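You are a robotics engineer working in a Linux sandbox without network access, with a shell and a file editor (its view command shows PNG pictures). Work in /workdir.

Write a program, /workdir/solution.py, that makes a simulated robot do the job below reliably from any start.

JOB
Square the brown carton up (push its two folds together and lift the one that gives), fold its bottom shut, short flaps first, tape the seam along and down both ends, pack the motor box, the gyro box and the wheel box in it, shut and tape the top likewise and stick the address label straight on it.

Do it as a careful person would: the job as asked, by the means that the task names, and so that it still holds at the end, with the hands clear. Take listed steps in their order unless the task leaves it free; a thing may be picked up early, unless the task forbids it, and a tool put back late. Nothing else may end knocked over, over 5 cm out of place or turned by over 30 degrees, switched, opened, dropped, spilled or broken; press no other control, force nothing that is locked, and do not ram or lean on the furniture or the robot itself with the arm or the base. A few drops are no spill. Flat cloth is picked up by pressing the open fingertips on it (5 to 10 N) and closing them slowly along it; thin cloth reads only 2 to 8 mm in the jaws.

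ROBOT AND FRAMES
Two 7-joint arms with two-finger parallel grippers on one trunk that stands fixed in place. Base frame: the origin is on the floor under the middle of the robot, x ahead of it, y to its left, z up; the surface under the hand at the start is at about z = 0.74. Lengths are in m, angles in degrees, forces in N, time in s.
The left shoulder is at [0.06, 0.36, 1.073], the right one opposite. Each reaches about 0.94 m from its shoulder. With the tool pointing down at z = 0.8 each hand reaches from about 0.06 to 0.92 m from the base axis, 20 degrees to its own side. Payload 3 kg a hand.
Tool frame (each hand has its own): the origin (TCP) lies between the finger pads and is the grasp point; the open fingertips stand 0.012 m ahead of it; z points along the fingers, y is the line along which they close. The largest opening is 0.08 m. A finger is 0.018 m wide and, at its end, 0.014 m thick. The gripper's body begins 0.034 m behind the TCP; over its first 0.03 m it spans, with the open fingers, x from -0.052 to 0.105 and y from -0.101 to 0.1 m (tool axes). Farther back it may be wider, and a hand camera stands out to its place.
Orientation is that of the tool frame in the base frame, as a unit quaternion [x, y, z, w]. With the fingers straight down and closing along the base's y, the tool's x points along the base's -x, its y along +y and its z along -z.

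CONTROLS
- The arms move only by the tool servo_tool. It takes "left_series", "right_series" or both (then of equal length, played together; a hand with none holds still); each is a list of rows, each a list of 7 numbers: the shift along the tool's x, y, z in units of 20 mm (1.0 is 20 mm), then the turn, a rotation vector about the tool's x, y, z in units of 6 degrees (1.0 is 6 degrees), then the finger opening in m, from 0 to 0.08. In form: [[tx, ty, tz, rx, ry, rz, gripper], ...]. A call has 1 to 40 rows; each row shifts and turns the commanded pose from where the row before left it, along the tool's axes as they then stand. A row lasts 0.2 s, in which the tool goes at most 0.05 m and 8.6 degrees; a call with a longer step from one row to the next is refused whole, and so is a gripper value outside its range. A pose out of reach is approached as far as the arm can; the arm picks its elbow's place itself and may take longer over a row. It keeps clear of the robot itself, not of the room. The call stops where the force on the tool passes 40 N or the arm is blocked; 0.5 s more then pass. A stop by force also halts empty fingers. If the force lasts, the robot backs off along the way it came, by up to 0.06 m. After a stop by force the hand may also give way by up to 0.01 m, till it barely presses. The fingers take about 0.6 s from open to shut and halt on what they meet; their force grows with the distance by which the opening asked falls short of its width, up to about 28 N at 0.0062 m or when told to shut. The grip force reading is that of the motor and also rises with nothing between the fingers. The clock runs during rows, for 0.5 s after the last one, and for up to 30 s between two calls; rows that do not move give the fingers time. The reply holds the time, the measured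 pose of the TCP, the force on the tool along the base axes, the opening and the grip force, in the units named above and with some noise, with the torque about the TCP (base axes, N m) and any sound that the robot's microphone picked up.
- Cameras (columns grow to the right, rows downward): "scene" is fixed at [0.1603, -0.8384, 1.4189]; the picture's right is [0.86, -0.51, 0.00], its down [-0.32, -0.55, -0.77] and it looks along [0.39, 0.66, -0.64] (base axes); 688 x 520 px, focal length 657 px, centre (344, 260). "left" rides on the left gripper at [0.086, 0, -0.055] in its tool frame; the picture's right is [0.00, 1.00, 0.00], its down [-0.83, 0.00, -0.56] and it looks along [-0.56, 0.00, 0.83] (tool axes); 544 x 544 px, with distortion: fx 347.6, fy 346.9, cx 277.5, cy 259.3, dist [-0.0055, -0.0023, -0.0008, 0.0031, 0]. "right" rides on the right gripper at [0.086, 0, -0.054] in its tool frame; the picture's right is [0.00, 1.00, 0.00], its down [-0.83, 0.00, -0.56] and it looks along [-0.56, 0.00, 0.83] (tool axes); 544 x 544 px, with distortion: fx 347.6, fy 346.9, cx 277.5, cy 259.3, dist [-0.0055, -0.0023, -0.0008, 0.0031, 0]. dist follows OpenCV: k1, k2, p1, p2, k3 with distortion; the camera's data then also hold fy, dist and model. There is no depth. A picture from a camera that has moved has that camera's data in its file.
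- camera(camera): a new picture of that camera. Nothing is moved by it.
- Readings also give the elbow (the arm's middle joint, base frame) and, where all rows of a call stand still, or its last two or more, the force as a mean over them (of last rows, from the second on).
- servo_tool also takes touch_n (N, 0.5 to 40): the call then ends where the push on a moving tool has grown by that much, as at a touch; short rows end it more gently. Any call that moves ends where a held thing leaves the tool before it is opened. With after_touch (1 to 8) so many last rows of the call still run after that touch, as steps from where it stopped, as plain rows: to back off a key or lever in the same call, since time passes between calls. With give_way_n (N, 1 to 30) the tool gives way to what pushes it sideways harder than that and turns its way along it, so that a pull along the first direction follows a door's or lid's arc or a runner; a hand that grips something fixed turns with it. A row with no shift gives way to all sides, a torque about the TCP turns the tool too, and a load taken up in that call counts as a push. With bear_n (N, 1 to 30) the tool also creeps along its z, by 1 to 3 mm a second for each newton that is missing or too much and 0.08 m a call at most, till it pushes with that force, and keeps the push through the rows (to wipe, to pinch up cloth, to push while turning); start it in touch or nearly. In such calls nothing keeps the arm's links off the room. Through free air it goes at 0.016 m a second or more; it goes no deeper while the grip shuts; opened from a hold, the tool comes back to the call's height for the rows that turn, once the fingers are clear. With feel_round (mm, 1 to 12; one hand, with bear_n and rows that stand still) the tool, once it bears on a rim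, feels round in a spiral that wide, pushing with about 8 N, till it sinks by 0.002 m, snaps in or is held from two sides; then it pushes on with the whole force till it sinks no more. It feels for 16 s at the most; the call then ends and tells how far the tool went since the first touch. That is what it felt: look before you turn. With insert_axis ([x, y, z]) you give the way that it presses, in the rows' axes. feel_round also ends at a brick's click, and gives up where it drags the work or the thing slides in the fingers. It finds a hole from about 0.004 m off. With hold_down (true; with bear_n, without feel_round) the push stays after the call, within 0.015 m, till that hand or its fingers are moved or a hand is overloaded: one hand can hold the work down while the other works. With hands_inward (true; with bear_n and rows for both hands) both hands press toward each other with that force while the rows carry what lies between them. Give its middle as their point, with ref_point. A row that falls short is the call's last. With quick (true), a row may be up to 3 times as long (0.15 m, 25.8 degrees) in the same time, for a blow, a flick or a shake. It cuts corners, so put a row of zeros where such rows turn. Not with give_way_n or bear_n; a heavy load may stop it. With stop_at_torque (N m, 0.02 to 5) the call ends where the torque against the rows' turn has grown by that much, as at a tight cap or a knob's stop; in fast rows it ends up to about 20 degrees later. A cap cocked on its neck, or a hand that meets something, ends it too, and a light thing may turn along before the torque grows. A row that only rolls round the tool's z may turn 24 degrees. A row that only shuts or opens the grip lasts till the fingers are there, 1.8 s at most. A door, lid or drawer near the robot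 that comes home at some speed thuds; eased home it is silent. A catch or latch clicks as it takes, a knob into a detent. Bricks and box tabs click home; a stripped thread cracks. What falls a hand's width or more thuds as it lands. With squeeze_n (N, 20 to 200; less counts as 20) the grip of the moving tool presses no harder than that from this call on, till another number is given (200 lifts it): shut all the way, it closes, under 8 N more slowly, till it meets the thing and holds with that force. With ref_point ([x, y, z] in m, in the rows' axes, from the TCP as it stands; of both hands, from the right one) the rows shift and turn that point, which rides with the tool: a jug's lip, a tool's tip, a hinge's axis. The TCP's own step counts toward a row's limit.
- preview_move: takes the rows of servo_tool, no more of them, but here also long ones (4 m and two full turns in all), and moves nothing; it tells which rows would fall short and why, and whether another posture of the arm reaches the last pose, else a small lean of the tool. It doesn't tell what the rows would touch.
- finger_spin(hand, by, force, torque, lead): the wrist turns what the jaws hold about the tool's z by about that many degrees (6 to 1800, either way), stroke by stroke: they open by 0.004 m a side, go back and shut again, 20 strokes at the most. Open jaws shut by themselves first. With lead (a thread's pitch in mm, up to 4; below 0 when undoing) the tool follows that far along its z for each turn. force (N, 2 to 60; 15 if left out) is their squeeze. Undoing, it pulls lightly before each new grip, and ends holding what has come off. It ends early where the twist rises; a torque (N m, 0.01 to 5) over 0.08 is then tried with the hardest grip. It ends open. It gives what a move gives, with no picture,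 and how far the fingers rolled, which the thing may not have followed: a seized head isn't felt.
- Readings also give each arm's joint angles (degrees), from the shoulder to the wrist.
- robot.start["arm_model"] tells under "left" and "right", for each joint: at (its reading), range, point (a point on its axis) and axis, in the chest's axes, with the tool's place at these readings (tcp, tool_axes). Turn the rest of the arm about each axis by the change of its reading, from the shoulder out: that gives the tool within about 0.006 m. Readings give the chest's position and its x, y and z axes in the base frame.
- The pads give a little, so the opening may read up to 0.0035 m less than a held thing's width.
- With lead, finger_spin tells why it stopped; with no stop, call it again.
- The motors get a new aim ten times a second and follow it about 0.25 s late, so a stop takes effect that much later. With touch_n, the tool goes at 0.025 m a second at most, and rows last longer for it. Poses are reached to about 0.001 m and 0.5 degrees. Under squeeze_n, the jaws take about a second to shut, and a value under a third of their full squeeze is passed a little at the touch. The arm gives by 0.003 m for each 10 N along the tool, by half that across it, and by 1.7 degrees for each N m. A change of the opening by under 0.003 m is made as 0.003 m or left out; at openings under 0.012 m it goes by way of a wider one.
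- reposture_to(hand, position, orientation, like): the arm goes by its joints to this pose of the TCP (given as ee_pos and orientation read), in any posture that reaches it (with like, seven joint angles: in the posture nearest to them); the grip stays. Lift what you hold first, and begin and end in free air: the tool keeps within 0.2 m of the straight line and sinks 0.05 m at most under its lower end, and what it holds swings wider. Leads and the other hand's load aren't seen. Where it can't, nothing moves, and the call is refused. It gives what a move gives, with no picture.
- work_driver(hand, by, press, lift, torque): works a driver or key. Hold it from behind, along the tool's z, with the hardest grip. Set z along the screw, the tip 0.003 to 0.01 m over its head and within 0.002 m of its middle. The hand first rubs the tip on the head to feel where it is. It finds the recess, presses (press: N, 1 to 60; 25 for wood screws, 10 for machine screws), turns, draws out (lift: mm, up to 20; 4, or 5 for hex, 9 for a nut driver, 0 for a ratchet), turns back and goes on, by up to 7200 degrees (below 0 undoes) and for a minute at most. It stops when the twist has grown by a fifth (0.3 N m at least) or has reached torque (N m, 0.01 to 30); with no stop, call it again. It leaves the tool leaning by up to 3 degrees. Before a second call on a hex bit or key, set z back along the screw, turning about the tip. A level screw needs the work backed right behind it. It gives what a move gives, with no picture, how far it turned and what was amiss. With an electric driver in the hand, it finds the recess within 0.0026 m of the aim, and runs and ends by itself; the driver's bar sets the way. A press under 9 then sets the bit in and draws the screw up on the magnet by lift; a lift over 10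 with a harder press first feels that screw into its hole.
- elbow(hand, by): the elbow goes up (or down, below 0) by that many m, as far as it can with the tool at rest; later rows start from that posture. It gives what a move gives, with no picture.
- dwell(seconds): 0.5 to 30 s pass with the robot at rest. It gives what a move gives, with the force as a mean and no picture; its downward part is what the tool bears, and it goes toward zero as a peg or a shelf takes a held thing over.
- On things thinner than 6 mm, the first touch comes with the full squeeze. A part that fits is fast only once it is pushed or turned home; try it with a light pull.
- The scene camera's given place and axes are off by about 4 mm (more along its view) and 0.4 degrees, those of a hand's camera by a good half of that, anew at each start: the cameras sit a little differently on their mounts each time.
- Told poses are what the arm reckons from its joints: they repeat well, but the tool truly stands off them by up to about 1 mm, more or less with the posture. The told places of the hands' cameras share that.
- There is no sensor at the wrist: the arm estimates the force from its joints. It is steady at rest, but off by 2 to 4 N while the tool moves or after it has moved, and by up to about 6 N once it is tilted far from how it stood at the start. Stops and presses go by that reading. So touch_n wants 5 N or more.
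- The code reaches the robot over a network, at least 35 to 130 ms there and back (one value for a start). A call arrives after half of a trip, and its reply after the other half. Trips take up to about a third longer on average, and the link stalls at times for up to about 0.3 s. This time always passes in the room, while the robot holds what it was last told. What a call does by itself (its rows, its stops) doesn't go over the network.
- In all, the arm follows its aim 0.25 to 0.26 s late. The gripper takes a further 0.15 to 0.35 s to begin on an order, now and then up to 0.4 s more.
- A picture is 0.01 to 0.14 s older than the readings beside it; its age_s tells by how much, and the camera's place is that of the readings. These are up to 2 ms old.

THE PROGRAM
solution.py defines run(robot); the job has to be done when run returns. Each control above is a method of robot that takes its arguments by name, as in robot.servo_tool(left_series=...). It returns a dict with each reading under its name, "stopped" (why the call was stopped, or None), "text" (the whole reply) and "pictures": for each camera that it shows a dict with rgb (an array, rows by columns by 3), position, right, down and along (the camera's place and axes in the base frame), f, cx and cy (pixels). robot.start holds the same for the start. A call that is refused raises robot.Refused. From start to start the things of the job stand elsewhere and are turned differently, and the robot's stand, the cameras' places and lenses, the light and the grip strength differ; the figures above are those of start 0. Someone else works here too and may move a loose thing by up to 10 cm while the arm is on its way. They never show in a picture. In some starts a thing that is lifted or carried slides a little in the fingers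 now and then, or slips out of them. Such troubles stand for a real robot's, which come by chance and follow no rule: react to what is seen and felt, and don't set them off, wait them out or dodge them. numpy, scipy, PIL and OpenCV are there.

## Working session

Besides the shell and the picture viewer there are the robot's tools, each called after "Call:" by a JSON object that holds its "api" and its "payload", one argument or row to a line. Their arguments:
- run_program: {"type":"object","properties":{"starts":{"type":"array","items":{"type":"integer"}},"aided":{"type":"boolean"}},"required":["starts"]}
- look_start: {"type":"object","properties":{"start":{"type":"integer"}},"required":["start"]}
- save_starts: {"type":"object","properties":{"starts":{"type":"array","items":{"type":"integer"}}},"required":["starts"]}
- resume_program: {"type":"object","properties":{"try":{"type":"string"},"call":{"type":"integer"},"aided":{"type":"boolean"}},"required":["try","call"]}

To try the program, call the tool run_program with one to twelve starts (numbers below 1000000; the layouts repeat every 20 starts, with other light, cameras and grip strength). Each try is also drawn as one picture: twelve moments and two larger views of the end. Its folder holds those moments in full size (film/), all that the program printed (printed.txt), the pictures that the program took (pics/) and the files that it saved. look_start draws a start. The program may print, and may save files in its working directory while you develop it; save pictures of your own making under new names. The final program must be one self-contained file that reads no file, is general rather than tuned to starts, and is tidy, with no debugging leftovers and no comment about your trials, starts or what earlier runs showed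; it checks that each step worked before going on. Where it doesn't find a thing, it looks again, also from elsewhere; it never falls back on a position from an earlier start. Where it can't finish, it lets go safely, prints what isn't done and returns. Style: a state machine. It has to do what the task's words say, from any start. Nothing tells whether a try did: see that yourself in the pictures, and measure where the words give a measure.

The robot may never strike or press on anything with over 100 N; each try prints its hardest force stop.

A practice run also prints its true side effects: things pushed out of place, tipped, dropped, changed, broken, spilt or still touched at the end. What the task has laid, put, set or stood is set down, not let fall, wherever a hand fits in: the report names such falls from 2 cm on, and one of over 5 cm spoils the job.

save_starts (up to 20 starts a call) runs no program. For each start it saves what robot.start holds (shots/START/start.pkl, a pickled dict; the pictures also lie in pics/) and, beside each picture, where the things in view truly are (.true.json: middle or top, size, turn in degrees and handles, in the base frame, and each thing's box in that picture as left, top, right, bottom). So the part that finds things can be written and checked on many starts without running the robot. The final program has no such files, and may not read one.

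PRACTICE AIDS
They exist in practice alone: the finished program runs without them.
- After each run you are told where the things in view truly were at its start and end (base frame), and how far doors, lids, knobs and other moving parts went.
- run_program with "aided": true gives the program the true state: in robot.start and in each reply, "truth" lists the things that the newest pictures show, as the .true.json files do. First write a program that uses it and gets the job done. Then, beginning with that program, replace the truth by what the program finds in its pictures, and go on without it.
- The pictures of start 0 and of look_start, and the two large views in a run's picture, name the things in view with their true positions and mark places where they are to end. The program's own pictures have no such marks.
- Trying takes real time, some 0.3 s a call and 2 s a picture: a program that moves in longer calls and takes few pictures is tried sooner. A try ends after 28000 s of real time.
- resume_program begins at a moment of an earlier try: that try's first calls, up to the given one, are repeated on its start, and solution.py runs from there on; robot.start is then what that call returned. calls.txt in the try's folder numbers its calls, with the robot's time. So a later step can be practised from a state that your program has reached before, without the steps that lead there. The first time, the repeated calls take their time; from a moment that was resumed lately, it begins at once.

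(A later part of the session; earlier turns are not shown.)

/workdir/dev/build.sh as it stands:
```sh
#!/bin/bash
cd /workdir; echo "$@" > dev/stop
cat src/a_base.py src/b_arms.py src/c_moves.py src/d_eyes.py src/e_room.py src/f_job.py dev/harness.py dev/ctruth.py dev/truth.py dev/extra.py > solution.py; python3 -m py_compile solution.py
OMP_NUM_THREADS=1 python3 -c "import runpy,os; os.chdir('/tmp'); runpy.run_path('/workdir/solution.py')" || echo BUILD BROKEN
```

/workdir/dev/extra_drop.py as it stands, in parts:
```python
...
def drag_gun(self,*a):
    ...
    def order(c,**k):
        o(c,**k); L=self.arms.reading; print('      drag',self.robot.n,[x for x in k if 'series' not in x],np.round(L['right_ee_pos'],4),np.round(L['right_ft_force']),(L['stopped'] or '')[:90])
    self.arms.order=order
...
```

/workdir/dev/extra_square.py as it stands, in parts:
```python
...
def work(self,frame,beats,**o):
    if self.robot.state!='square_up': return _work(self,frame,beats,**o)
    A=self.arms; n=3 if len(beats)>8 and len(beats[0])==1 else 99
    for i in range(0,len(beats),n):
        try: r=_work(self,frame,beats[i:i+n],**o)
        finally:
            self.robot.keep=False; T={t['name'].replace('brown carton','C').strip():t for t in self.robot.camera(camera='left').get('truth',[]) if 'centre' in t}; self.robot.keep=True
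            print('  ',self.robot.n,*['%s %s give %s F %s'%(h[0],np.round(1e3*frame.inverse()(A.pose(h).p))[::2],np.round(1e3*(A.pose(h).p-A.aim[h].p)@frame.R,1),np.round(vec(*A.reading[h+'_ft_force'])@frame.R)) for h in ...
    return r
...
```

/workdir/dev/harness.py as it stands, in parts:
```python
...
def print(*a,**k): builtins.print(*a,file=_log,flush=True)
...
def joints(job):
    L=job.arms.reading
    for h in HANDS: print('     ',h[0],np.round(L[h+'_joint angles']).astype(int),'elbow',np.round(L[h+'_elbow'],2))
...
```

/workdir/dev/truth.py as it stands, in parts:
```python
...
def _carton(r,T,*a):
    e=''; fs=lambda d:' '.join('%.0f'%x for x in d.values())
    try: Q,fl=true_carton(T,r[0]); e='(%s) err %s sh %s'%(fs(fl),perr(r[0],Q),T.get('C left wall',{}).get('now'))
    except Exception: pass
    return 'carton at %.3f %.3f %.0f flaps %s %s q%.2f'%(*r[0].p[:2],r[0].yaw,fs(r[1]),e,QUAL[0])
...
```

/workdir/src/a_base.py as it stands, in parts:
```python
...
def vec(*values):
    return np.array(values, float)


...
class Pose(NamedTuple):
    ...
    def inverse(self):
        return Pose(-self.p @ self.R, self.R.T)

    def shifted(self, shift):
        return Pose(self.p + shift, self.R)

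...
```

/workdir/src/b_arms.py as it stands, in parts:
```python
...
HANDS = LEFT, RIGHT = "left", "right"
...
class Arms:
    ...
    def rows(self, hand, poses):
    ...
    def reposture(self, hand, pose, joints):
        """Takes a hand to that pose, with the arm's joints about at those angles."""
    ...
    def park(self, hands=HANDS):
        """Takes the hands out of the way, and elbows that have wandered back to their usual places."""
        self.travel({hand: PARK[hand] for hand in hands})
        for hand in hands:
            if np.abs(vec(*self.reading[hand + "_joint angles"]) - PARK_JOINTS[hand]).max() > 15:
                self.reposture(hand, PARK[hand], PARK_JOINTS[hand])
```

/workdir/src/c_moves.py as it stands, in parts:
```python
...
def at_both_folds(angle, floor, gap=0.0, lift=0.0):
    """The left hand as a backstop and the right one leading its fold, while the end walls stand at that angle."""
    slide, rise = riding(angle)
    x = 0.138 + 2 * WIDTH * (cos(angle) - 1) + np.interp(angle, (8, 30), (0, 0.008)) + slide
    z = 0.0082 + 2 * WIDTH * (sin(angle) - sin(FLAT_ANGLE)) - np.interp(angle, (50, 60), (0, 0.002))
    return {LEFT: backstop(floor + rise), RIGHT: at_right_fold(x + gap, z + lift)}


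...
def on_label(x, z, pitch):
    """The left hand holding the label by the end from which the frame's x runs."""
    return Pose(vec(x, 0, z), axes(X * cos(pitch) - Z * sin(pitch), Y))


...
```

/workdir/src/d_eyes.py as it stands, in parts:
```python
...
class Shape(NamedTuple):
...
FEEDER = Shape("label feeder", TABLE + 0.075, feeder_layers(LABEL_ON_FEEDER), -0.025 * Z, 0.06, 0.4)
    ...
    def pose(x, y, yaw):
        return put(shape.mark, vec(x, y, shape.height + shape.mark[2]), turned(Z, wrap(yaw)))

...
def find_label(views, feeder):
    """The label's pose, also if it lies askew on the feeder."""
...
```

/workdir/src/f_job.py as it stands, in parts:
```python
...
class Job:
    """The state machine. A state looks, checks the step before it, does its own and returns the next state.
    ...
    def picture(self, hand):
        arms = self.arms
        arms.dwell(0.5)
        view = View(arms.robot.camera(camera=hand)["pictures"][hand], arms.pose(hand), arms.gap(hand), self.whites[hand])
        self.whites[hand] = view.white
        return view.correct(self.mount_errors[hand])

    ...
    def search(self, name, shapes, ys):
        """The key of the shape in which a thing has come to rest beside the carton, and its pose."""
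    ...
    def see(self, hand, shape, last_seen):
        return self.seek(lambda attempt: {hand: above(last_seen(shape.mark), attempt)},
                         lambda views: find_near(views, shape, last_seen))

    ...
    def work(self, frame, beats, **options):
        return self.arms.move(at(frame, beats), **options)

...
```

Call:
{"api": "resume_program", "payload": {
  "try": "119_start111",
  "call": 43,
  "aided": true
}}

```text
start 111: the program ran to its end; ended at 189 s after 70 calls; force stops 0; side effects: none; picture: runs/125_start111/film.png
truly, at the start (base frame, m): brown carton middle [0.424, -0.122, 0.742], turned -90.0 degrees; motor box middle [0.583, -0.055, 0.758], turned -111.0 degrees; brown carton inside top [0.385, -0.122, 0.811], turned -90.0 degrees; gyro box middle [0.323, 0.13, 0.753], turned 126.0 degrees; wheel box middle [0.467, 0.164, 0.755], turned 139.0 degrees; address label middle [0.547, 0.08, 0.815], turned -90.0 degrees; label feeder middle [0.585, 0.08, 0.777], turned -90.0 degrees; brown carton back top flap middle [0.503, -0.257, 0.75], turned to 0.0 degrees (shut 90.0, open 0.0); brown carton back wall middle [0.424, -0.257, 0.75], turned to 178.0 degrees (shut 90.0, open 0.0); brown carton back bottom flap middle [0.345, -0.257, 0.75], turned to 0.0 degrees (shut 90.0, open 0.0); brown carton front top flap middle [0.503, -0.122, 0.742], turned to 0.0 degrees (shut 90.0, open 0.0); brown carton left top flap middle [0.499, -0.095, 0.748], turned to 0.0 degrees (shut 90.0, open 0.0); brown carton left wall middle [0.424, -0.095, 0.748], turned to 2.0 degrees (shut 90.0, open 0.0); brown carton front bottom flap middle [0.345, -0.122, 0.742], turned to 0.0 degrees (shut 90.0, open 0.0); brown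 carton left bottom flap middle [0.349, -0.095, 0.748], turned to 0.0 degrees (shut 90.0, open 0.0); red tape gun middle [0.453, -0.476, 0.769], turned 2.0 degrees
truly, at the end (base frame, m): brown carton middle [0.467, -0.149, 0.742], turned -92.0 degrees; motor box middle [0.642, -0.066, 0.758], turned -111.0 degrees; gyro box middle [0.323, 0.13, 0.753], turned 126.0 degrees; wheel box middle [0.467, 0.164, 0.755], turned 139.0 degrees; address label middle [0.547, 0.08, 0.815], turned -90.0 degrees; brown carton back bottom flap middle [0.388, -0.148, 0.88], turned to 0.0 degrees (shut 90.0, open 0.0); brown carton back top flap middle [0.546, -0.153, 0.88], turned to 0.0 degrees (shut 90.0, open 0.0); brown carton back wall middle [0.467, -0.15, 0.88], turned to 90.7 degrees (shut 90.0, open 0.0); brown carton right bottom flap middle [0.388, -0.244, 0.811], turned to -0.0 degrees (shut 90.0, open 0.0); brown carton left top flap middle [0.545, -0.056, 0.811], turned to 0.0 degrees (shut 90.0, open 0.0); brown carton right wall middle [0.463, -0.247, 0.811], turned to 89.3 degrees (shut 90.0, open 0.0); brown carton left wall middle [0.47, -0.053, 0.811], turned to 89.3 degrees (shut 90.0, open 0.0); brown carton right top flap middle [0.538, -0.249, 0.811], turned to -0.0 degrees (shut 90.0, open 0.0); brown carton left bottom flap middle [0.395, -0.05, 0.811], turned to 0.0 degrees (shut 90.0, open 0.0); label feeder middle [0.585, 0.08, 0.777], turned -90.0 degrees; brown carton front bottom flap middle [0.388, -0.146, 0.742], turned to 0.8 degrees (shut 90.0, open 0.0)
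truly, parts that move: brown carton back top flap turns from 90 (shut) to 0 (open) degrees: 0 at the start, 0 to 0 on the way, 0 at the end; brown carton back wall turns from 90 (shut) to 0 (open) degrees: 178 at the start, 46.7 to 178 on the way, 90.7 at the end; brown carton back bottom flap turns from 90 (shut) to 0 (open) degrees: 0 at the start, 0 to 0 on the way, 0 at the end; brown carton front top flap turns from 90 (shut) to 0 (open) degrees: 0 at the start, 0 to 0.6 on the way, 0.6 at the end; brown carton left top flap turns from 90 (shut) to 0 (open) degrees: 0 at the start, 0 to 0 on the way, 0 at the end; brown carton left wall turns from 90 (shut) to 0 (open) degrees: 2 at the start, 2 to 133.3 on the way, 89.3 at the end; brown carton front bottom flap turns from 90 (shut) to 0 (open) degrees: 0 at the start, 0 to 0.8 on the way, 0.8 at the end; brown carton left bottom flap turns from 90 (shut) to 0 (open) degrees: 0 at the start, 0 to 0 on the way, 0 at the end
```

```bash
cd /workdir; cat runs/125*/log.txt | cut -c1-200 | head -40
```

```text
resumed /workdir/runs/119_start111/ck_043_square_up.pkl
   48 carton at 0.440 -0.160 -66 err  -0.9  -1.5  -1.1 q0.80
square_up: test
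  57 t=84  l[0.352 0.037 0.779] F[-2 -1 -1] g39.8 j4=150| r[0.503 -0.294 0.877] F[-2 -0 0] g40.1 j4=142|  lw=14.5 | C [0.407, -0.079, 0.742] yaw -65.0 tilt 0
      l [ 38  20   8 150  -8   5 -13] elbow [0.2  0.24 1.34]
      r [-35   9  38 142  21  40  52] elbow [ 0.18 -0.38  1.38]
== place_tube call 58 t=85
   63 tube at 0.436 -0.135 -64 shear 74.3 err  -2.8   1.9   0.8 (75.5) q0.95
place_tube: the carton is not square
  66 t=93  l[0.462 -0.012 1.027] F[-2 1 0] g79.9 j4=127| r[0.395 -0.249 1.027] F[-0 1 1] g79.9 j4=161|  lw=14.5 | C [0.407, -0.079, 0.742] yaw -65.0 tilt 0
      l [ 32   0   7 127  20  48 -79] elbow [0.12 0.31 1.39]
      r [ -6 -38  19 161  33  53 -84] elbow [-0.07 -0.32  1.37]
== square_again call 67 t=95
   80 l give [-0.9 -0.1  0. ] F [ 0. -0.  0.] r give [0.1 1.6 3.6] F [ 1. -0. 12.] lw 99.8 [-32.  -1.   2.] 0
   83 l give [ 0.2 -0.3  3.6] F [-1. -3.  7.] r give [0.1 1.6 3.6] F [ 1. -0. 12.] lw 99.8 [-32.  -1.   2.] 0
   86 l give [-0.3  0.3  1.4] F [2. 1. 1.] r give [-0.4 -0.5  0. ] F [ 1. -1.  2.] lw 133.3 [-34.  -2.   2.] 0
   90 l give [-0.6 -0.4  0.9] F [-0.  1. -0.] r give [-0.3 -0.1  0.1] F [-2. -1.  2.] lw 93.2 [-34.  -2.   2.] 0
== place_tube call 92 t=150
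   97 tube at 0.422 -0.105 -64 shear -0.0 err  -1.9   2.3  -0.1 (0.5) q0.83
== place_tube call 107 t=180
   112 tube at 0.469 -0.148 -92 shear 0.3 err  -1.8   1.6  -0.4 (0.7) q0.83
== stand_up call 113 t=189
end 113 188.7 not done: ['fold the bottom shut', 'tape the bottom', 'pack the motor box', 'pack the gyro box', 'pack the wheel box', 'fold the top shut', 'tape the top', 'stick the label on']
```

```bash
cd /workdir; python3 - <<'EOF'
import glob,re
n=0;bad=[]
for f in sorted(glob.glob('runs/*/log.txt')):
    r=int(f.split('/')[1][:3])
    if r<60: continue
    s=open(f).read()
    m=re.search(r'(== square_up|ck_\d+_square_up).*?(?=\n== |\nend)',s,re.S)
    if not m: continue
    n+=1
    st=re.findall(r'STOP \d+ stopped in (row \d+ \(\w+)[^\n]*?(\d+ N)',m[0])
    if st or 'square_up:' in m[0]: bad.append((f.split('/')[1],st,re.findall(r'square_up: (.*)',m[0])))
print(n)
for b in bad: print(b)
EOF
```

```text
81
('062_start40', [('row 3 (right', '40 N')], [])
('062_start43', [('row 4 (left', '40 N')], [])
('074_start44', [('row 14 (left', '40 N')], [])
('088_start55', [('row 5 (left', '40 N')], [])
('088_start59', [('row 5 (left', '40 N'), ('row 12 (left', '40 N')], [])
('100_start63', [('row 15 (left', '40 N')], [])
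('100_start64', [('row 13 (left', '40 N'), ('row 20 (left', '40 N')], ['a move was stopped in row 20 (left hand): the force on the tool passed its limit at 40 N'])
('115_start110', [('row 10 (left', '40 N'), ('row 3 (left', '40 N'), ('row 4 (left', '40 N'), ('row 3 (left', '40 N')], ['a move was stopped in row 3 (left hand): the force on the tool passed its limit at 40 N'])
('115_start111', [('row 4 (right', '40 N')], ['a move was stopped in row 4 (right hand): the force on the tool passed its limit at 40 N'])
('116_start111', [('row 3 (left', '40 N')], ['a move was stopped in row 3 (left hand): the force on the tool passed its limit at 40 N'])
('117_start110', [('row 3 (left', '40 N')], ['a move was stopped in row 3 (left hand): the force on the tool passed its limit at 40 N'])
('120_start107', [], ['test'])
('121_start111', [], ['test'])
('124_start107', [('row 13 (left', '40 N'), ('row 3 (left', '40 N')], ['test'])
('125_start111', [], ['test'])
```

```bash
cd /workdir; cat > dev/extra.py <<'EOF'
def open_up(self,flat,start):
    A=self.arms
    def rep(tag):
        self.robot.keep=False; T={}
        for c in ('left',): T.update({t['name'].replace('brown carton','C').strip():t for t in self.robot.camera(camera=c).get('truth',[]) if 'centre' in t})
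        print('  ',tag,*['%s give %s F %s'%(h[0],np.round(1e3*(A.pose(h).p-A.aim[h].p)@flat.R,1)[::2],np.round(vec(*A.reading[h+'_ft_force'])@flat.R)[::2]) for h in HANDS],'lw',T.get('C left wall',{}).get('now'),np.round(1e3*flat.inverse()(T['C']['centre']),1)[::2] if 'C' in T else '')
    for name,relief in (('cur',((8,30),(0,0.008))),('soft',((2,6,12,30),(0.008,0.006,0.002,0.008))),('soft2',((2,30),(0.006,0.008)))):
        print(name)
        def beat(a):
            b=at_both_folds(a,self.floor); b[RIGHT]=b[RIGHT].shifted(X*(np.interp(a,*relief)-np.interp(a,(8,30),(0,0.008)))); return b
        self.work(flat,[beat(2)],step=0.004); rep(2)
        for a in (4,6,8,11,14,18,24):
            try: self.work(flat,[beat(a)],step=0.004)
            except Trouble as e: print(e)
            rep(a)
        self.work(flat,[at_both_folds(a,self.floor,0.006) for a in (20,14,8,2)]+[at_both_folds(2,self.floor,0.03)],step=0.008)
    return None
Job.open_up=open_up
EOF
dev/build.sh stand_up turn_to_bench
```

```text
(no output)
```

Call:
{"api": "resume_program", "payload": {
  "try": "119_start107",
  "call": 30,
  "aided": true
}}

```text
start 107: the program ran to its end; ended at 97 s after 60 calls; force stops 0; side effects: none; picture: runs/126_start107/film.png
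truly, at the start (base frame, m): motor box middle [0.399, 0.09, 0.758], turned -112.0 degrees; brown carton inside top [0.456, -0.182, 0.811], turned -34.0 degrees; gyro box middle [0.395, 0.19, 0.753], turned -49.0 degrees; wheel box middle [0.516, 0.189, 0.755], turned 9.0 degrees; address label middle [0.607, 0.17, 0.815], turned -90.0 degrees; brown carton back bottom flap middle [0.546, -0.29, 0.75], turned to 0.0 degrees (shut 90.0, open 0.0); brown carton right bottom flap middle [0.571, -0.302, 0.744], turned to -0.0 degrees (shut 90.0, open 0.0); brown carton back wall middle [0.59, -0.224, 0.75], turned to 178.0 degrees (shut 90.0, open 0.0); red tape gun middle [0.508, -0.439, 0.769], turned 9.0 degrees; label feeder middle [0.645, 0.17, 0.777], turned -90.0 degrees; brown carton back top flap middle [0.633, -0.158, 0.75], turned to 0.0 degrees (shut 90.0, open 0.0); brown carton front bottom flap middle [0.434, -0.216, 0.742], turned to 0.0 degrees (shut 90.0, open 0.0); carton leaflet middle [0.856, -0.268, 0.873], turned -88.0 degrees; brown carton left bottom flap middle [0.413, -0.197, 0.748], turned to 0.0 degrees (shut 90.0, open 0.0); brown carton left wall middle [0.454, -0.134, 0.748], turned to 2.0 degrees (shut 90.0, open 0.0); brown carton front top flap middle [0.521, -0.084, 0.742], turned to 0.0 degrees (shut 90.0, open 0.0)
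truly, at the end (base frame, m): brown carton middle [0.463, -0.12, 0.742], turned -39.0 degrees; motor box middle [0.399, 0.09, 0.758], turned -112.0 degrees; brown carton inside top [0.438, -0.15, 0.811], turned -39.0 degrees; gyro box middle [0.395, 0.19, 0.753], turned -49.0 degrees; wheel box middle [0.516, 0.189, 0.755], turned 9.0 degrees; address label middle [0.607, 0.17, 0.815], turned -90.0 degrees; new propeller middle [0.499, -0.56, 0.765], turned 0.0 degrees; red tape gun middle [0.508, -0.439, 0.769], turned 9.0 degrees; thick washer middle [0.404, -0.652, 0.751], turned 90.0 degrees; label feeder middle [0.645, 0.17, 0.777], turned -90.0 degrees; knurled nut middle [0.404, -0.704, 0.753], turned 90.0 degrees; spinner cone middle [0.404, -0.764, 0.771], turned 90.0 degrees; brown carton back bottom flap middle [0.517, -0.266, 0.758], turned to 0.0 degrees (shut 90.0, open 0.0); brown carton right bottom flap middle [0.541, -0.281, 0.748], turned to 0.0 degrees (shut 90.0, open 0.0); brown carton left top flap middle [0.489, -0.044, 0.752], turned to 0.0 degrees (shut 90.0, open 0.0)
truly, parts that move: brown carton back bottom flap turns from 90 (shut) to 0 (open) degrees: 0 at the start, 0 to 0 on the way, 0 at the end; brown carton right bottom flap turns from 90 (shut) to 0 (open) degrees: -0 at the start, -0 to -0 on the way, 0 at the end; brown carton back wall turns from 90 (shut) to 0 (open) degrees: 178 at the start, 152.5 to 178 on the way, 174.8 at the end; brown carton back top flap turns from 90 (shut) to 0 (open) degrees: 0 at the start, 0 to 0 on the way, 0 at the end; brown carton front bottom flap turns from 90 (shut) to 0 (open) degrees: 0 at the start, 0 to 0.1 on the way, 0.1 at the end; brown carton left bottom flap turns from 90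 (shut) to 0 (open) degrees: 0 at the start, 0 to 0 on the way, 0 at the end; brown carton left wall turns from 90 (shut) to 0 (open) degrees: 2 at the start, 2 to 27.5 on the way, 5.2 at the end; brown carton front top flap turns from 90 (shut) to 0 (open) degrees: 0 at the start, 0 to 0.1 on the way, 0.1 at the end
```

Call:
{"api": "resume_program", "payload": {
  "try": "115_start110",
  "call": 117,
  "aided": true
}}

```text
start 110: the program ran to its end; ended at 258 s after 60 calls; force stops 0; side effects: none; picture: runs/127_start110/film.png
truly, at the start (base frame, m): brown carton middle [0.54, -0.151, 0.742], turned -100.0 degrees; motor box middle [0.33, -0.038, 0.758], turned 9.0 degrees; brown carton inside top [0.502, -0.144, 0.811], turned -100.0 degrees; gyro box middle [0.334, 0.056, 0.753], turned 173.0 degrees; wheel box middle [0.422, 0.136, 0.755], turned -86.0 degrees; address label middle [0.576, 0.076, 0.815], turned -78.0 degrees; label feeder middle [0.613, 0.084, 0.777], turned -78.0 degrees; brown carton back wall middle [0.516, -0.284, 0.75], turned to 178.0 degrees (shut 90.0, open 0.0); brown carton back top flap middle [0.593, -0.298, 0.75], turned to 0.0 degrees (shut 90.0, open 0.0); carton leaflet middle [0.779, -0.232, 0.873], turned -90.0 degrees; brown carton back bottom flap middle [0.438, -0.27, 0.75], turned to 0.0 degrees (shut 90.0, open 0.0); brown carton left wall middle [0.545, -0.124, 0.748], turned to 2.0 degrees (shut 90.0, open 0.0); brown carton front top flap middle [0.618, -0.165, 0.742], turned to 0.0 degrees (shut 90.0, open 0.0); brown carton left top flap middle [0.619, -0.137, 0.748], turned to 0.0 degrees (shut 90.0, open 0.0); brown carton front bottom flap middle [0.462, -0.137, 0.742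], turned to 0.0 degrees (shut 90.0, open 0.0); brown carton left bottom flap middle [0.471, -0.111, 0.748], turned to 0.0 degrees (shut 90.0, open 0.0)
truly, at the end (base frame, m): brown carton middle [0.406, -0.073, 0.742], turned -44.0 degrees; motor box middle [0.303, 0.136, 0.758], turned -21.0 degrees; brown carton inside top [0.379, -0.101, 0.811], turned -44.0 degrees; gyro box middle [0.366, 0.179, 0.753], turned 173.0 degrees; wheel box middle [0.434, 0.14, 0.755], turned -94.0 degrees; address label middle [0.576, 0.076, 0.815], turned -78.0 degrees; new propeller middle [0.449, -0.61, 0.765], turned 0.0 degrees; red tape gun middle [0.49, -0.454, 0.769], turned 12.0 degrees; label feeder middle [0.613, 0.084, 0.777], turned -78.0 degrees; thick washer middle [0.354, -0.702, 0.751], turned 90.0 degrees; brown carton left top flap middle [0.438, 0.0, 0.752], turned to 0.0 degrees (shut 90.0, open 0.0); knurled nut middle [0.354, -0.754, 0.753], turned 90.0 degrees; brown carton front top flap middle [0.461, -0.017, 0.742], turned to 0.1 degrees (shut 90.0, open 0.0); brown carton right bottom flap middle [0.469, -0.241, 0.748], turned to 0.0 degrees (shut 90.0, open 0.0); spinner cone middle [0.354, -0.814, 0.771], turned 90.0 degrees; brown carton back bottom flap middle [0.446, -0.224, 0.758], turned to 0.0 degrees (shut 90.0, open 0.0)
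truly, parts that move: brown carton back wall turns from 90 (shut) to 0 (open) degrees: 178 at the start, 153.3 to 178 on the way, 174.9 at the end; brown carton back top flap turns from 90 (shut) to 0 (open) degrees: 0 at the start, 0 to 0 on the way, 0 at the end; brown carton back bottom flap turns from 90 (shut) to 0 (open) degrees: 0 at the start, 0 to 0 on the way, 0 at the end; brown carton left wall turns from 90 (shut) to 0 (open) degrees: 2 at the start, 2 to 26.7 on the way, 5.1 at the end; brown carton front top flap turns from 90 (shut) to 0 (open) degrees: 0 at the start, 0 to 0.1 on the way, 0.1 at the end; brown carton left top flap turns from 90 (shut) to 0 (open) degrees: 0 at the start, 0 to 0 on the way, 0 at the end; brown carton front bottom flap turns from 90 (shut) to 0 (open) degrees: 0 at the start, 0 to 0.1 on the way, 0.1 at the end; brown carton left bottom flap turns from 90 (shut) to 0 (open) degrees: 0 at the start, 0 to 0 on the way, 0 at the end
```

```bash
cd /workdir; cat runs/126*/log.txt runs/127*/log.txt | cut -c1-200 | head -70
```

```text
resumed /workdir/runs/119_start107/ck_030_square_up.pkl
   35 carton at 0.523 -0.171 -39 err  -2.3  -1.7  -0.2 q0.78
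cur
   2 l give [-4.7 -0.3] F [-15.   5.] r give [10.5  3.8] F [17.  2.] lw 3.3 [-80.1   2. ]
   4 l give [-5.  -0.3] F [-16.   6.] r give [10.2  3.9] F [18.  0.] lw 5.3 [-80.9   2. ]
   6 l give [-5.1 -0.3] F [-16.   5.] r give [9.8 4. ] F [16.  1.] lw 7.5 [-80.9   2. ]
   8 l give [-5.2 -0.3] F [-16.   5.] r give [9.6 4.2] F [17.  2.] lw 9.5 [-80.9   2. ]
   11 l give [-5.2 -0.3] F [-16.   6.] r give [8.3 4. ] F [16.  1.] lw 12.4 [-80.9   2. ]
   14 l give [-5.1 -0.3] F [-16.   6.] r give [7.3 3.6] F [12.  0.] lw 15.3 [-80.9   2. ]
   18 l give [-4.8 -0.3] F [-15.   5.] r give [6.4 3.3] F [9. 0.] lw 19.2 [-80.1   2. ]
   24 l give [-4.1 -0.4] F [-13.   4.] r give [5.2 3.6] F [10.  1.] lw 25.5 [-78.7   2. ]
soft
   2 l give [-2.2 -0.5] F [-8.  2.] r give [5.6 2.7] F [11.  1.] lw 3.8 [-77.9   2. ]
   4 l give [-2.5 -0.5] F [-9.  2.] r give [6.4 3.3] F [10. -0.] lw 5.9 [-77.9   2. ]
   6 l give [-2.8 -0.5] F [-10.   2.] r give [6.9 3.2] F [12.  2.] lw 7.9 [-78.7   2. ]
   8 l give [-3.3 -0.5] F [-11.   3.] r give [7.8 3.5] F [12.  1.] lw 10.1 [-78.7   2. ]
   11 l give [-3.7 -0.5] F [-12.   3.] r give [8.8 4.3] F [14.  2.] lw 13.4 [-78.7   2. ]
   14 l give [-3.8 -0.5] F [-12.   3.] r give [8.6 4.3] F [16.  2.] lw 16.5 [-78.7   2. ]
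   18 l give [-3.8 -0.5] F [-12.   3.] r give [7.3 4.1] F [13.  1.] lw 20.4 [-78.7   2. ]
   24 l give [-3.8 -0.5] F [-12.   3.] r give [5.6 3.4] F [7. 0.] lw 26.2 [-78.7   2. ]
soft2
   2 l give [-2.8 -0.6] F [-9.  2.] r give [6.4 3.2] F [12.  1.] lw 5.3 [-77.9   2. ]
   4 l give [-2.9 -0.6] F [-10.   2.] r give [5.9 2.7] F [11. -1.] lw 7.1 [-78.7   2. ]
   6 l give [-3.  -0.6] F [-10.   3.] r give [5.6 2.8] F [9. 0.] lw 9.2 [-77.9   2. ]
   8 l give [-3.  -0.6] F [-10.   2.] r give [5.4 2.8] F [ 7. -1.] lw 11.3 [-77.9   2. ]
   11 l give [-3.  -0.6] F [-10.   2.] r give [5.  2.7] F [9. 1.] lw 14.2 [-77.9   2. ]
   14 l give [-3.  -0.6] F [-10.   2.] r give [4.9 2.5] F [8. 2.] lw 17.0 [-77.9   2. ]
   18 l give [-2.8 -0.6] F [-10.   2.] r give [4.4 2.6] F [5. 1.] lw 21.2 [-77.9   2. ]
   24 l give [-2.8 -0.6] F [-9.  2.] r give [3.6 3. ] F [ 6. -0.] lw 27.5 [-77.3   2. ]
end 90 96.8 not done: ['square the carton up', 'fold the bottom shut', 'tape the bottom', 'pack the motor box', 'pack the gyro box', 'pack the wheel box', 'fold the top shut', 'tape the top', 'stick t
resumed /workdir/runs/115_start110/ck_117_square_up.pkl
   122 carton at 0.460 -0.131 -45 err  -1.2  -2.0  -0.6 q0.79
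cur
   2 l give [-6.1 -0.5] F [-15.   6.] r give [8.9 2.9] F [19.  2.] lw 3.0 [-82.6   2. ]
   4 l give [-6.3 -0.5] F [-15.   6.] r give [8.7 3.2] F [17.  1.] lw 5.1 [-82.6   2. ]
   6 l give [-6.3 -0.5] F [-14.   5.] r give [8.6 3. ] F [17.  1.] lw 7.1 [-82.6   2. ]
   8 l give [-6.3 -0.5] F [-15.   6.] r give [8.1 2.8] F [17.  1.] lw 9.1 [-82.6   2. ]
   11 l give [-6.3 -0.5] F [-14.   5.] r give [7.2 3.3] F [13.  1.] lw 12.1 [-82.6   2. ]
   14 l give [-6.3 -0.5] F [-13.   4.] r give [6.3 3. ] F [11.  2.] lw 15.0 [-82.6   2. ]
   18 l give [-6.1 -0.5] F [-14.   5.] r give [5.1 2.6] F [11.  1.] lw 19.0 [-81.9   2. ]
   24 l give [-5.1 -0.6] F [-10.   4.] r give [4.3 2.5] F [9. 2.] lw 24.9 [-80.5   2. ]
soft
   2 l give [-3.2 -0.6] F [-6.  2.] r give [4.6 2. ] F [7. 0.] lw 3.2 [-79.1   2. ]
   4 l give [-3.4 -0.6] F [-6.  3.] r give [5.  1.5] F [10. -1.] lw 5.0 [-79.1   2. ]
   6 l give [-3.6 -0.6] F [-7.  3.] r give [6.  1.9] F [9. 0.] lw 7.1 [-79.8   2. ]
   8 l give [-4.2 -0.5] F [-8.  3.] r give [6.5 2.1] F [11.  1.] lw 9.2 [-80.5   2. ]
   11 l give [-4.7 -0.5] F [-10.   4.] r give [7.6 3.6] F [14.  1.] lw 12.8 [-80.5   2. ]
   14 l give [-4.9 -0.5] F [-10.   4.] r give [7.4 3.1] F [14.  1.] lw 15.7 [-80.5   2. ]
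   18 l give [-5.2 -0.4] F [-11.   5.] r give [6.  2.7] F [11.  1.] lw 19.5 [-80.5   2. ]
   24 l give [-5.1 -0.4] F [-10.   4.] r give [4.4 1.6] F [8. 1.] lw 25.1 [-80.5   2. ]
soft2
   2 l give [-3.7 -0.4] F [-6.  3.] r give [5.1 1.5] F [9. 1.] lw 4.7 [-79.8   2. ]
   4 l give [-3.8 -0.4] F [-7.  3.] r give [4.6 1.8] F [11.  0.] lw 6.9 [-79.8   2. ]
   6 l give [-3.8 -0.4] F [-7.  3.] r give [4.5 1.5] F [9. 0.] lw 8.7 [-79.8   2. ]
   8 l give [-3.8 -0.4] F [-7.  3.] r give [4.2 1.6] F [8. 0.] lw 10.8 [-79.8   2. ]
   11 l give [-3.8 -0.4] F [-6.  2.] r give [3.9 1.4] F [8. 0.] lw 13.8 [-79.8   2. ]
   14 l give [-3.8 -0.4] F [-7.  3.] r give [4.  1.6] F [ 7. -1.] lw 16.8 [-79.8   2. ]
   18 l give [-3.7 -0.4] F [-7.  3.] r give [3.6 1. ] F [7. 0.] lw 20.7 [-79.8   2. ]
   24 l give [-3.7 -0.4] F [-6.  2.] r give [3.2 0.9] F [ 6. -0.] lw 26.7 [-79.8   2. ]
end 177 258.2 not done: ['square the carton up', 'fold the bottom shut', 'tape the bottom', 'pack the motor box', 'pack the gyro box', 'pack the wheel box', 'fold the top shut', 'tape the top', 'stick
```

```bash
cd /workdir; cat runs/117*/log.txt | cut -c1-220 | head -30; cat runs/118*/log.txt | cut -c1-220 | head -12; sed -n 8,14p runs/124*/calls.txt | cut -c1-250
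```

```text
resumed /workdir/runs/115_start110/ck_117_square_up.pkl
   122 carton at 0.460 -0.131 -45 err  -1.0  -2.3  -0.9 q0.79
   129 l [-186.   14.] give [-6.  -0.3 -0.2] F [-13.  -2.   5.] r [158.  33.] give [ 8.1 -0.3  2.1] F [13.  1.  0.] lw 8.8 [-82.   2.   2.] 0 [-24   4]
   132 l [-185.   14.] give [-5.2 -0.2 -0.2] F [-11.  -1.   4.] r [156.  47.] give [ 5.8 -0.8  2.3] F [9. 1. 1.] lw 14.8 [-81.   3.   2.] 0 [-24   4]
   135 l [-185.   13.] give [-5.2 -0.1 -0.4] F [-11.  -1.   4.] r [155.  59.] give [ 5.4 -0.3  1.6] F [9. 1. 1.] lw 15.5 [-80.   2.   5.] 2 [-24   4]
   138 l [-184.   14.] give [-3.6 -0.2 -0.2] F [-5. -1. -0.] r [149.  72.] give [ 4.2 -0.3  1. ] F [6. 0. 1.] lw 26.4 [-79.   2.   2.] 0 [-24   4]
   141 l [-184.   14.] give [-3.6 -0.2 -0.2] F [-6. -1.  1.] r [142.  85.] give [ 4.1 -0.3  1.7] F [6. 0. 2.] lw 32.7 [-79.   2.   2.] 0 [-24   4]
   144 l [-184.   14.] give [-3.6 -0.2 -0.2] F [-6. -1.  1.] r [133.  97.] give [ 3.5 -0.3  2.3] F [5. 1. 1.] lw 39.1 [-78.   3.   2.] 0 [-24   4]
   147 l [-183.   14.] give [-3.4 -0.2 -0.2] F [-5. -1.  1.] r [124. 108.] give [ 3.7 -0.4  2.3] F [6. 1. 2.] lw 45.4 [-78.   2.   2.] 0 [-24   4]
   150 l [-183.   14.] give [-3.4 -0.2 -0.2] F [-6. -2.  2.] r [117. 115.] give [ 3.3 -0.2  2.5] F [ 6. -1.  2.] lw 49.6 [-78.   2.   2.] 0 [-24   4]
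   153 l [-183.   14.] give [-3.2 -0.5 -1.1] F [-4. -2. -1.] r [112. 119.] give [2.9 0.  2.2] F [5. 2. 3.] lw 52.4 [-78.   2.   2.] 0 [-24   4]
   156 l [-182.   15.] give [-2.4 -0.3 -1.4] F [-2. -1. -2.] r [109. 122.] give [ 2.7 -0.2  1.9] F [4. 0. 1.] lw 55.2 [-76.   2.   3.] 1 [-24   4]
   159 l [-181.   17.] give [-1.4 -0.4 -1.8] F [-3. -1. -2.] r [106. 125.] give [2.8 0.1 1.3] F [3. 0. 1.] lw 56.8 [-76.   3.   2.] 0 [-24   4]
   162 l [-181.   18.] give [-1.5 -0.3 -0.6] F [-2. -2. -0.] r [104. 126.] give [ 1.9 -0.3  1.4] F [4. 1. 1.] lw 57.6 [-76.   3.   2.] 0 [-24   5]
   165 l [-182.   20.] give [-1.6 -0.  -0.7] F [-4. -2. -1.] r [102. 129.] give [ 2.7 -0.4  1.1] F [ 5.  1. -1.] lw 58.3 [-76.   3.   2.] 0 [-24   4]
   168 l [-182.   22.] give [-2.1  0.2 -0.7] F [-7. -2. -0.] r [ 99. 133.] give [ 3.5 -0.6  1.5] F [ 7.  2. -0.] lw 59.1 [-76.   3.   3.] 1 [-24   4]
   171 l [-182.   24.] give [-2.3 -0.2  0. ] F [-8. -2.  1.] r [ 96. 135.] give [ 3.7 -0.3  1.6] F [ 7.  2. -2.] lw 60.8 [-74.   3.   4.] 1 [-24   4]
   174 l [-183.   24.] give [-2.5 -0.1 -0.2] F [-9. -2.  2.] r [ 95. 137.] give [ 3.9 -0.   2. ] F [ 8.  1. -1.] lw 61.1 [-74.   3.   4.] 1 [-24   4]
   177 l [-183.   26.] give [-3.4 -0.2  0.3] F [-9. -1.  2.] r [ 89. 141.] give [ 5.  -0.2  1.8] F [10.  1.  1.] lw 66.9 [-68.   2.   4.] 1 [-24   4]
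   180 l [-184.   29.] give [-3.7 -0.6  1.7] F [-10.  -1.   4.] r [ 81. 144.] give [ 4.4 -0.9  1.6] F [9. 1. 1.] lw 76.0 [-59.   2.   2.] 0 [-24   4]
   183 l [-184.   30.] give [-3.8 -0.5  1.7] F [-12.  -1.   6.] r [ 74. 147.] give [ 4.8 -0.7  2.6] F [10.  0.  1.] lw 83.2 [-49.   2.   2.] 0 [-25   4]
   186 l [-184.   30.] give [-4.1 -0.1  1.7] F [-13.  -2.   6.] r [ 66. 148.] give [ 4.1 -0.2  3.6] F [11.  1.  5.] lw 91.0 [-39.   3.   2.] 0 [-25   4]
   189 l [-184.   29.] give [-4.2 -0.1  1. ] F [-12.  -0.   4.] r [ 60. 147.] give [ 5.6 -0.4  4.1] F [11. -0.  4.] lw 97.8 [-30.   3.   2.] 0 [-25   3]
   192 l [-208.   81.] give [-1.2  0.6 -0.5] F [ 1. -2. -0.] r [ 55. 147.] give [ 1.1 -0.3  3.3] F [2. 1. 3.] lw 99.8 [-30.   3.   2.] 0 [-17  11]
   195 l [-211.  153.] give [-1.4 -0.2  0. ] F [ 1. -1. -2.] r [ 55. 147.] give [ 1.1 -0.3  3.3] F [1. 0. 4.] lw 99.8 [-30.   3.   2.] 0 [ 1 23]
   198 l [-211.  168.] give [-0.5 -0.3  0.3] F [-0. -2. -1.] r [ 55. 147.] give [ 1.  -0.2  3.2] F [0. 0. 5.] lw 99.8 [-30.   3.   2.] 0 [ 3 26]
   201 l [-193.  167.] give [-0.7  0.8 -0.2] F [-0. -1. -1.] r [ 55. 147.] give [ 1.  -0.2  3.2] F [0. 0. 5.] lw 99.8 [-30.   3.   2.] 0 [ 1 26]
   204 l [-176.  166.] give [-0.8  0.6 -1. ] F [ 0. -1.  0.] r [ 55. 147.] give [ 1.  -0.2  3.2] F [1. 0. 5.] lw 99.8 [-30.   3.   2.] 0 [-1 26]
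   207 l [-159.  167.] give [-0.6  0.4 -0.4] F [ 0. -1. -1.] r [ 55. 147.] give [ 1.  -0.2  3.2] F [0. 0. 5.] lw 99.8 [-30.   3.   2.] 0 [-3 27]
   210 l [-141.  166.] give [-0.3  0.1 -0.4] F [-1. -1. -0.] r [ 55. 147.] give [ 1.  -0.2  3.2] F [1. 0. 4.] lw 99.8 [-30.   3.   2.] 0 [-5 28]
   2 l [-185.6   13.6] give [0. 0. 0.] F [-2. -2.  1.] T [ 0.4 -0.  -0. ] r [155.2  57.4] give [0. 0. 0.] F [2. 1. 1.] T [-0.3 -0.1  0.1] lw 13.2 [-81.   3.   6.] 3
0.0024300653076280328
   5 l [-184.5   13.6] give [-4.5  0.5  0. ] F [-15.  -0.   6.] T [ 0.7  0.2 -0. ] r [155.4  51.7] give [5.  0.7 2.8] F [14. -0.  2.] T [-0.2  0.1  0.1] lw 17.1 [-80.   3.   2.] 0
   8 l [-184.3   13.6] give [-4.3  0.3  0. ] F [-15.   1.   6.] T [ 0.4  0.3 -0. ] r [155.   53.8] give [4.8 0.8 2.7] F [12.  0.  3.] T [-0.2  0.1  0.1] lw 18.0 [-80.   3.   2.] 0
   11 l [-184.2   13.6] give [-4.2  0.2  0. ] F [-14.   0.   5.] T [ 0.4  0.3 -0. ] r [154.7  55.4] give [4.8 0.8 2. ] F [12. -0.  2.] T [-0.1  0.1 -0. ] lw 18.8 [-80.   3.   2.] 0
   14 l [-183.9   13.4] give [-3.9 -0.1 -0.2] F [-14.  -0.   4.] T [ 0.4  0.3 -0. ] r [154.1  57.8] give [4.4 0.1 2.2] F [11.  1.  2.] T [-0.2  0.1 -0. ] lw 19.8 [-80.   3.   2.] 0
   17 l [-183.9   13.4] give [-3.9 -0.1 -0.2] F [-14.  -0.   5.] T [ 0.4  0.3 -0.1] r [153.6  60.1] give [ 4.2 -0.2  2.3] F [11.  2.  1.] T [-0.1  0.1 -0.1] lw 20.8 [-80.   3.   2.] 0
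   20 l [-183.8   13.4] give [-3.8 -0.1 -0.2] F [-13.  -0.   5.] T [ 0.5  0.3 -0. ] r [152.7  61.9] give [3.6 0.  1.8] F [11. -0.  2.] T [-0.2  0.1  0. ] lw 21.7 [-80.   3.   2.] 0
   23 l [-183.6   13.4] give [-3.6 -0.3 -0.2] F [-12.  -1.   4.] T [ 0.3  0.2 -0. ] r [152.1  64.7] give [ 3.4 -0.1  2.5] F [9. 1. 1.] T [-0.3  0.1  0. ] lw 22.9 [-79.   2.   2.] 0
   26 l [-183.6   13.4] give [-3.6 -0.3 -0.2] F [-12.  -1.   4.] T [ 0.3  0.2 -0. ] r [151.5  66.5] give [3.6 0.3 2.1] F [9. 2. 1.] T [-0.3  0.  -0. ] lw 23.8 [-79.   2.   2.] 0
   29 l [-183.5   13.4] give [-3.4 -0.3 -0.2] F [-12.  -1.   5.] T [0.4 0.2 0. ] r [150.7  68.5] give [3.8 0.1 1.9] F [10.  0.  1.] T [-0.2  0.1  0. ] lw 24.8 [-79.   2.   2.] 0
   32 l [-183.5   13.4] give [-3.4 -0.3 -0.2] F [-12.  -1.   5.] T [0.4 0.2 0. ] r [149.9  70.5] give [4.  0.1 1.8] F [9. 0. 2.] T [-0.2  0.1  0. ] lw 25.8 [-79.   2.   2.] 0
8 9.1 s dwell
9 9.2 s camera
10 10.4 s dwell
11 10.6 s camera
12 13.8 s servo_tool
13 14.9 s dwell
14 17.6 s servo_tool
```

```bash
cd /workdir; sed -n '/== take_label/,$p' runs/115_start104/log.txt | cut -c1-250 | head -24; cat > dev/extra.py <<'EOF'
def take_label(self):
    arms, room = self.arms, self.room
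    arms.park()
    room.feeder = self.see(LEFT, FEEDER, room.feeder)
    label = find_label([self.picture(LEFT)], room.feeder)
    joints(self)
    way=[label @ on_label(*s) for s in ((-0.075, 0.05, 38),(-0.065, 0.018, 38),(-0.031, 0.018, 38),(-0.02,0.09,38))]
    r=self.robot.preview_move(left_series=arms.rows(LEFT,way)); print({k:v for k,v in r.items() if k!='pictures'})
    hover=label@on_label(-0.09,0.16,38)
    for like in ([20,30,15,120,-110,45,50],[-30,60,60,115,-145,35,15],[-19,14,25,148,143,33,99],[-77,74,68,144,-159,36,-8]):
        try: arms.reposture(LEFT,hover,like)
        except Trouble as e: print(like,e); continue
        print(like); joints(self)
        r=self.robot.preview_move(left_series=arms.rows(LEFT,way)); print({k:v for k,v in r.items() if k!='pictures'})
Job.take_label=take_label
EOF
dev/build.sh
```

```text
== take_label call 446 t=934
   451 label feeder at 0.777 0.007 -23 err   0.0  -1.4  -0.2 q0.85
   NOTE 457 ['left hand out of reach, approached as far as the arm can: row 2 (row 2: joint 6 at its end (1 is at the shoulder); short by 0.013 m and 0.0 degrees)']
   NOTE 458 ['left hand out of reach, approached as far as the arm can: row 1 (row 1: joint 6 at its end (1 is at the shoulder); short by 0.007 m and 0.0 degrees)']
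take_label: the left hand fell short
  461 t=957  l[0.680 0.049 0.852] F[-3 0 -1] g61.4 j4=119| r[0.440 -0.520 1.080] F[0 -1 -1] g79.9 j4=142|  btf=90.1 fbf=90 ftf=90.3 ltf=89.9 lw=88.6 rtf=89.9 | C [0.535, -0.102, 0.786] yaw 13.0 tilt 90
      l [ 38  44 -12 119  -1 -33 -79] elbow [0.29 0.2  1.25]
      r [-23 -24   0 142   0  62 -23] elbow [ 0.01 -0.34  1.39]
== take_label call 462 t=959
   467 label feeder at 0.778 0.007 -23 err   0.8  -1.0  -0.3 q0.85
   NOTE 473 ['left hand out of reach, approached as far as the arm can: row 1 (row 1: joint 6 at its end (1 is at the shoulder); short by 0.003 m and 0.0 degrees)']
   NOTE 474 ['left hand out of reach, approached as far as the arm can: row 1 (row 1: joint 6 at its end (1 is at the shoulder); short by 0.004 m and 0.0 degrees)']
take_label: the left hand fell short
  477 t=980  l[0.680 0.048 0.850] F[-3 -0 0] g61.4 j4=118| r[0.440 -0.520 1.080] F[2 -1 0] g79.9 j4=142|  btf=90.1 fbf=90 ftf=90.3 ltf=89.9 lw=88.6 rtf=89.9 | C [0.535, -0.102, 0.786] yaw 13.0 tilt 90
      l [ 36  44  -9 118   2 -33 -83] elbow [0.29 0.21 1.25]
      r [-23 -24   0 142   0  62 -23] elbow [ 0.01 -0.34  1.39]
== take_label call 478 t=982
   483 label feeder at 0.778 0.007 -24 err   0.6  -1.3  -0.7 q0.83
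   NOTE 489 ['left hand out of reach, approached as far as the arm can: row 1 (row 1: joint 6 at its end (1 is at the shoulder); short by 0.007 m and 0.0 degrees)']
   NOTE 490 ['left hand out of reach, approached as far as the arm can: row 1 (row 1: joint 6 at its end (1 is at the shoulder); short by 0.005 m and 0.0 degrees)']
take_label: the left hand fell short
  493 t=1005  l[0.679 0.049 0.853] F[-3 -1 -2] g61.4 j4=119| r[0.440 -0.520 1.080] F[1 -1 0] g79.9 j4=142|  btf=90.1 fbf=90 ftf=90.3 ltf=89.9 lw=88.6 rtf=89.9 | C [0.535, -0.102, 0.786] yaw 13.0 tilt 90
      l [ 38  43 -12 119  -1 -33 -79] elbow [0.29 0.21 1.25]
      r [-23 -24   0 142   0  62 -23] elbow [ 0.01 -0.34  1.39]
```

Call:
{"api": "resume_program", "payload": {
  "try": "115_start104",
  "call": 446,
  "aided": true
}}

```text
start 104: the program ran to its end; ended at 978 s after 18 calls; force stops 0; side effects: none; picture: runs/128_start104/film.png
truly, at the start (base frame, m): brown carton middle [0.567, -0.225, 0.742], turned 3.0 degrees; motor box middle [0.533, 0.113, 0.758], turned 100.0 degrees; brown carton inside top [0.569, -0.263, 0.811], turned 3.0 degrees; gyro box middle [0.774, 0.15, 0.753], turned 80.0 degrees; wheel box middle [0.549, -0.043, 0.755], turned -82.0 degrees; address label middle [0.743, 0.023, 0.815], turned -113.0 degrees; brown carton left bottom flap middle [0.543, -0.301, 0.748], turned to 0.0 degrees (shut 90.0, open 0.0); brown carton left wall middle [0.539, -0.226, 0.748], turned to 2.0 degrees (shut 90.0, open 0.0); brown carton front bottom flap middle [0.571, -0.304, 0.742], turned to 0.0 degrees (shut 90.0, open 0.0); label feeder middle [0.778, 0.008, 0.777], turned -113.0 degrees; brown carton left top flap middle [0.535, -0.151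, 0.748], turned to 0.0 degrees (shut 90.0, open 0.0); brown carton front top flap middle [0.563, -0.146, 0.742], turned to 0.0 degrees (shut 90.0, open 0.0); brown carton back bottom flap middle [0.706, -0.297, 0.75], turned to 0.0 degrees (shut 90.0, open 0.0); red tape gun middle [0.668, -0.449, 0.769], turned 16.0 degrees; brown carton back wall middle [0.702, -0.218, 0.75], turned to 178.0 degrees (shut 90.0, open 0.0); brown carton back top flap middle [0.697, -0.139, 0.75], turned to 0.0 degrees (shut 90.0, open 0.0)
truly, at the end (base frame, m): brown carton middle [0.535, -0.102, 0.786], turned 13.0 degrees; address label middle [0.743, 0.023, 0.815], turned -113.0 degrees; new propeller middle [0.599, -0.61, 0.765], turned 0.0 degrees; thick washer middle [0.504, -0.702, 0.751], turned 90.0 degrees; red tape gun middle [0.655, -0.451, 0.769], turned 16.0 degrees; knurled nut middle [0.504, -0.754, 0.753], turned 90.0 degrees; brown carton back top flap middle [0.562, -0.203, 0.831], turned to 90.1 degrees (shut 90.0, open 0.0); brown carton left top flap middle [0.492, -0.183, 0.827], turned to 89.9 degrees (shut 90.0, open 0.0); brown carton back wall middle [0.57, -0.236, 0.786], turned to 91.4 degrees (shut 90.0, open 0.0); spinner cone middle [0.504, -0.814, 0.771], turned 90.0 degrees; brown carton left wall middle [0.459, -0.192, 0.786], turned to 88.6 degrees (shut 90.0, open 0.0)
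truly, parts that move: brown carton left bottom flap turns from 90 (shut) to 0 (open) degrees: 0 at the start, 0 to 155.5 on the way, 89.7 at the end; brown carton left wall turns from 90 (shut) to 0 (open) degrees: 2 at the start, 2 to 135 on the way, 88.6 at the end; brown carton front bottom flap turns from 90 (shut) to 0 (open) degrees: 0 at the start, 0 to 90.6 on the way, 90 at the end; brown carton left top flap turns from 90 (shut) to 0 (open) degrees: 0 at the start, 0 to 99.6 on the way, 89.9 at the end; brown carton front top flap turns from 90 (shut) to 0 (open) degrees: 0 at the start, -84.7 to 90.4 on the way, 90.3 at the end; brown carton back bottom flap turns from 90 (shut) to 0 (open) degrees: 0 at the start, -1.6 to 90.5 on the way, 90 at the end; brown carton back wall turns from 90 (shut) to 0 (open) degrees: 178 at the start, 45 to 178 on the way, 91.4 at the end; brown carton back top flap turns from 90 (shut) to 0 (open) degrees: 0 at the start, -84.3 to 90.4 on the way, 90.1 at the end
```

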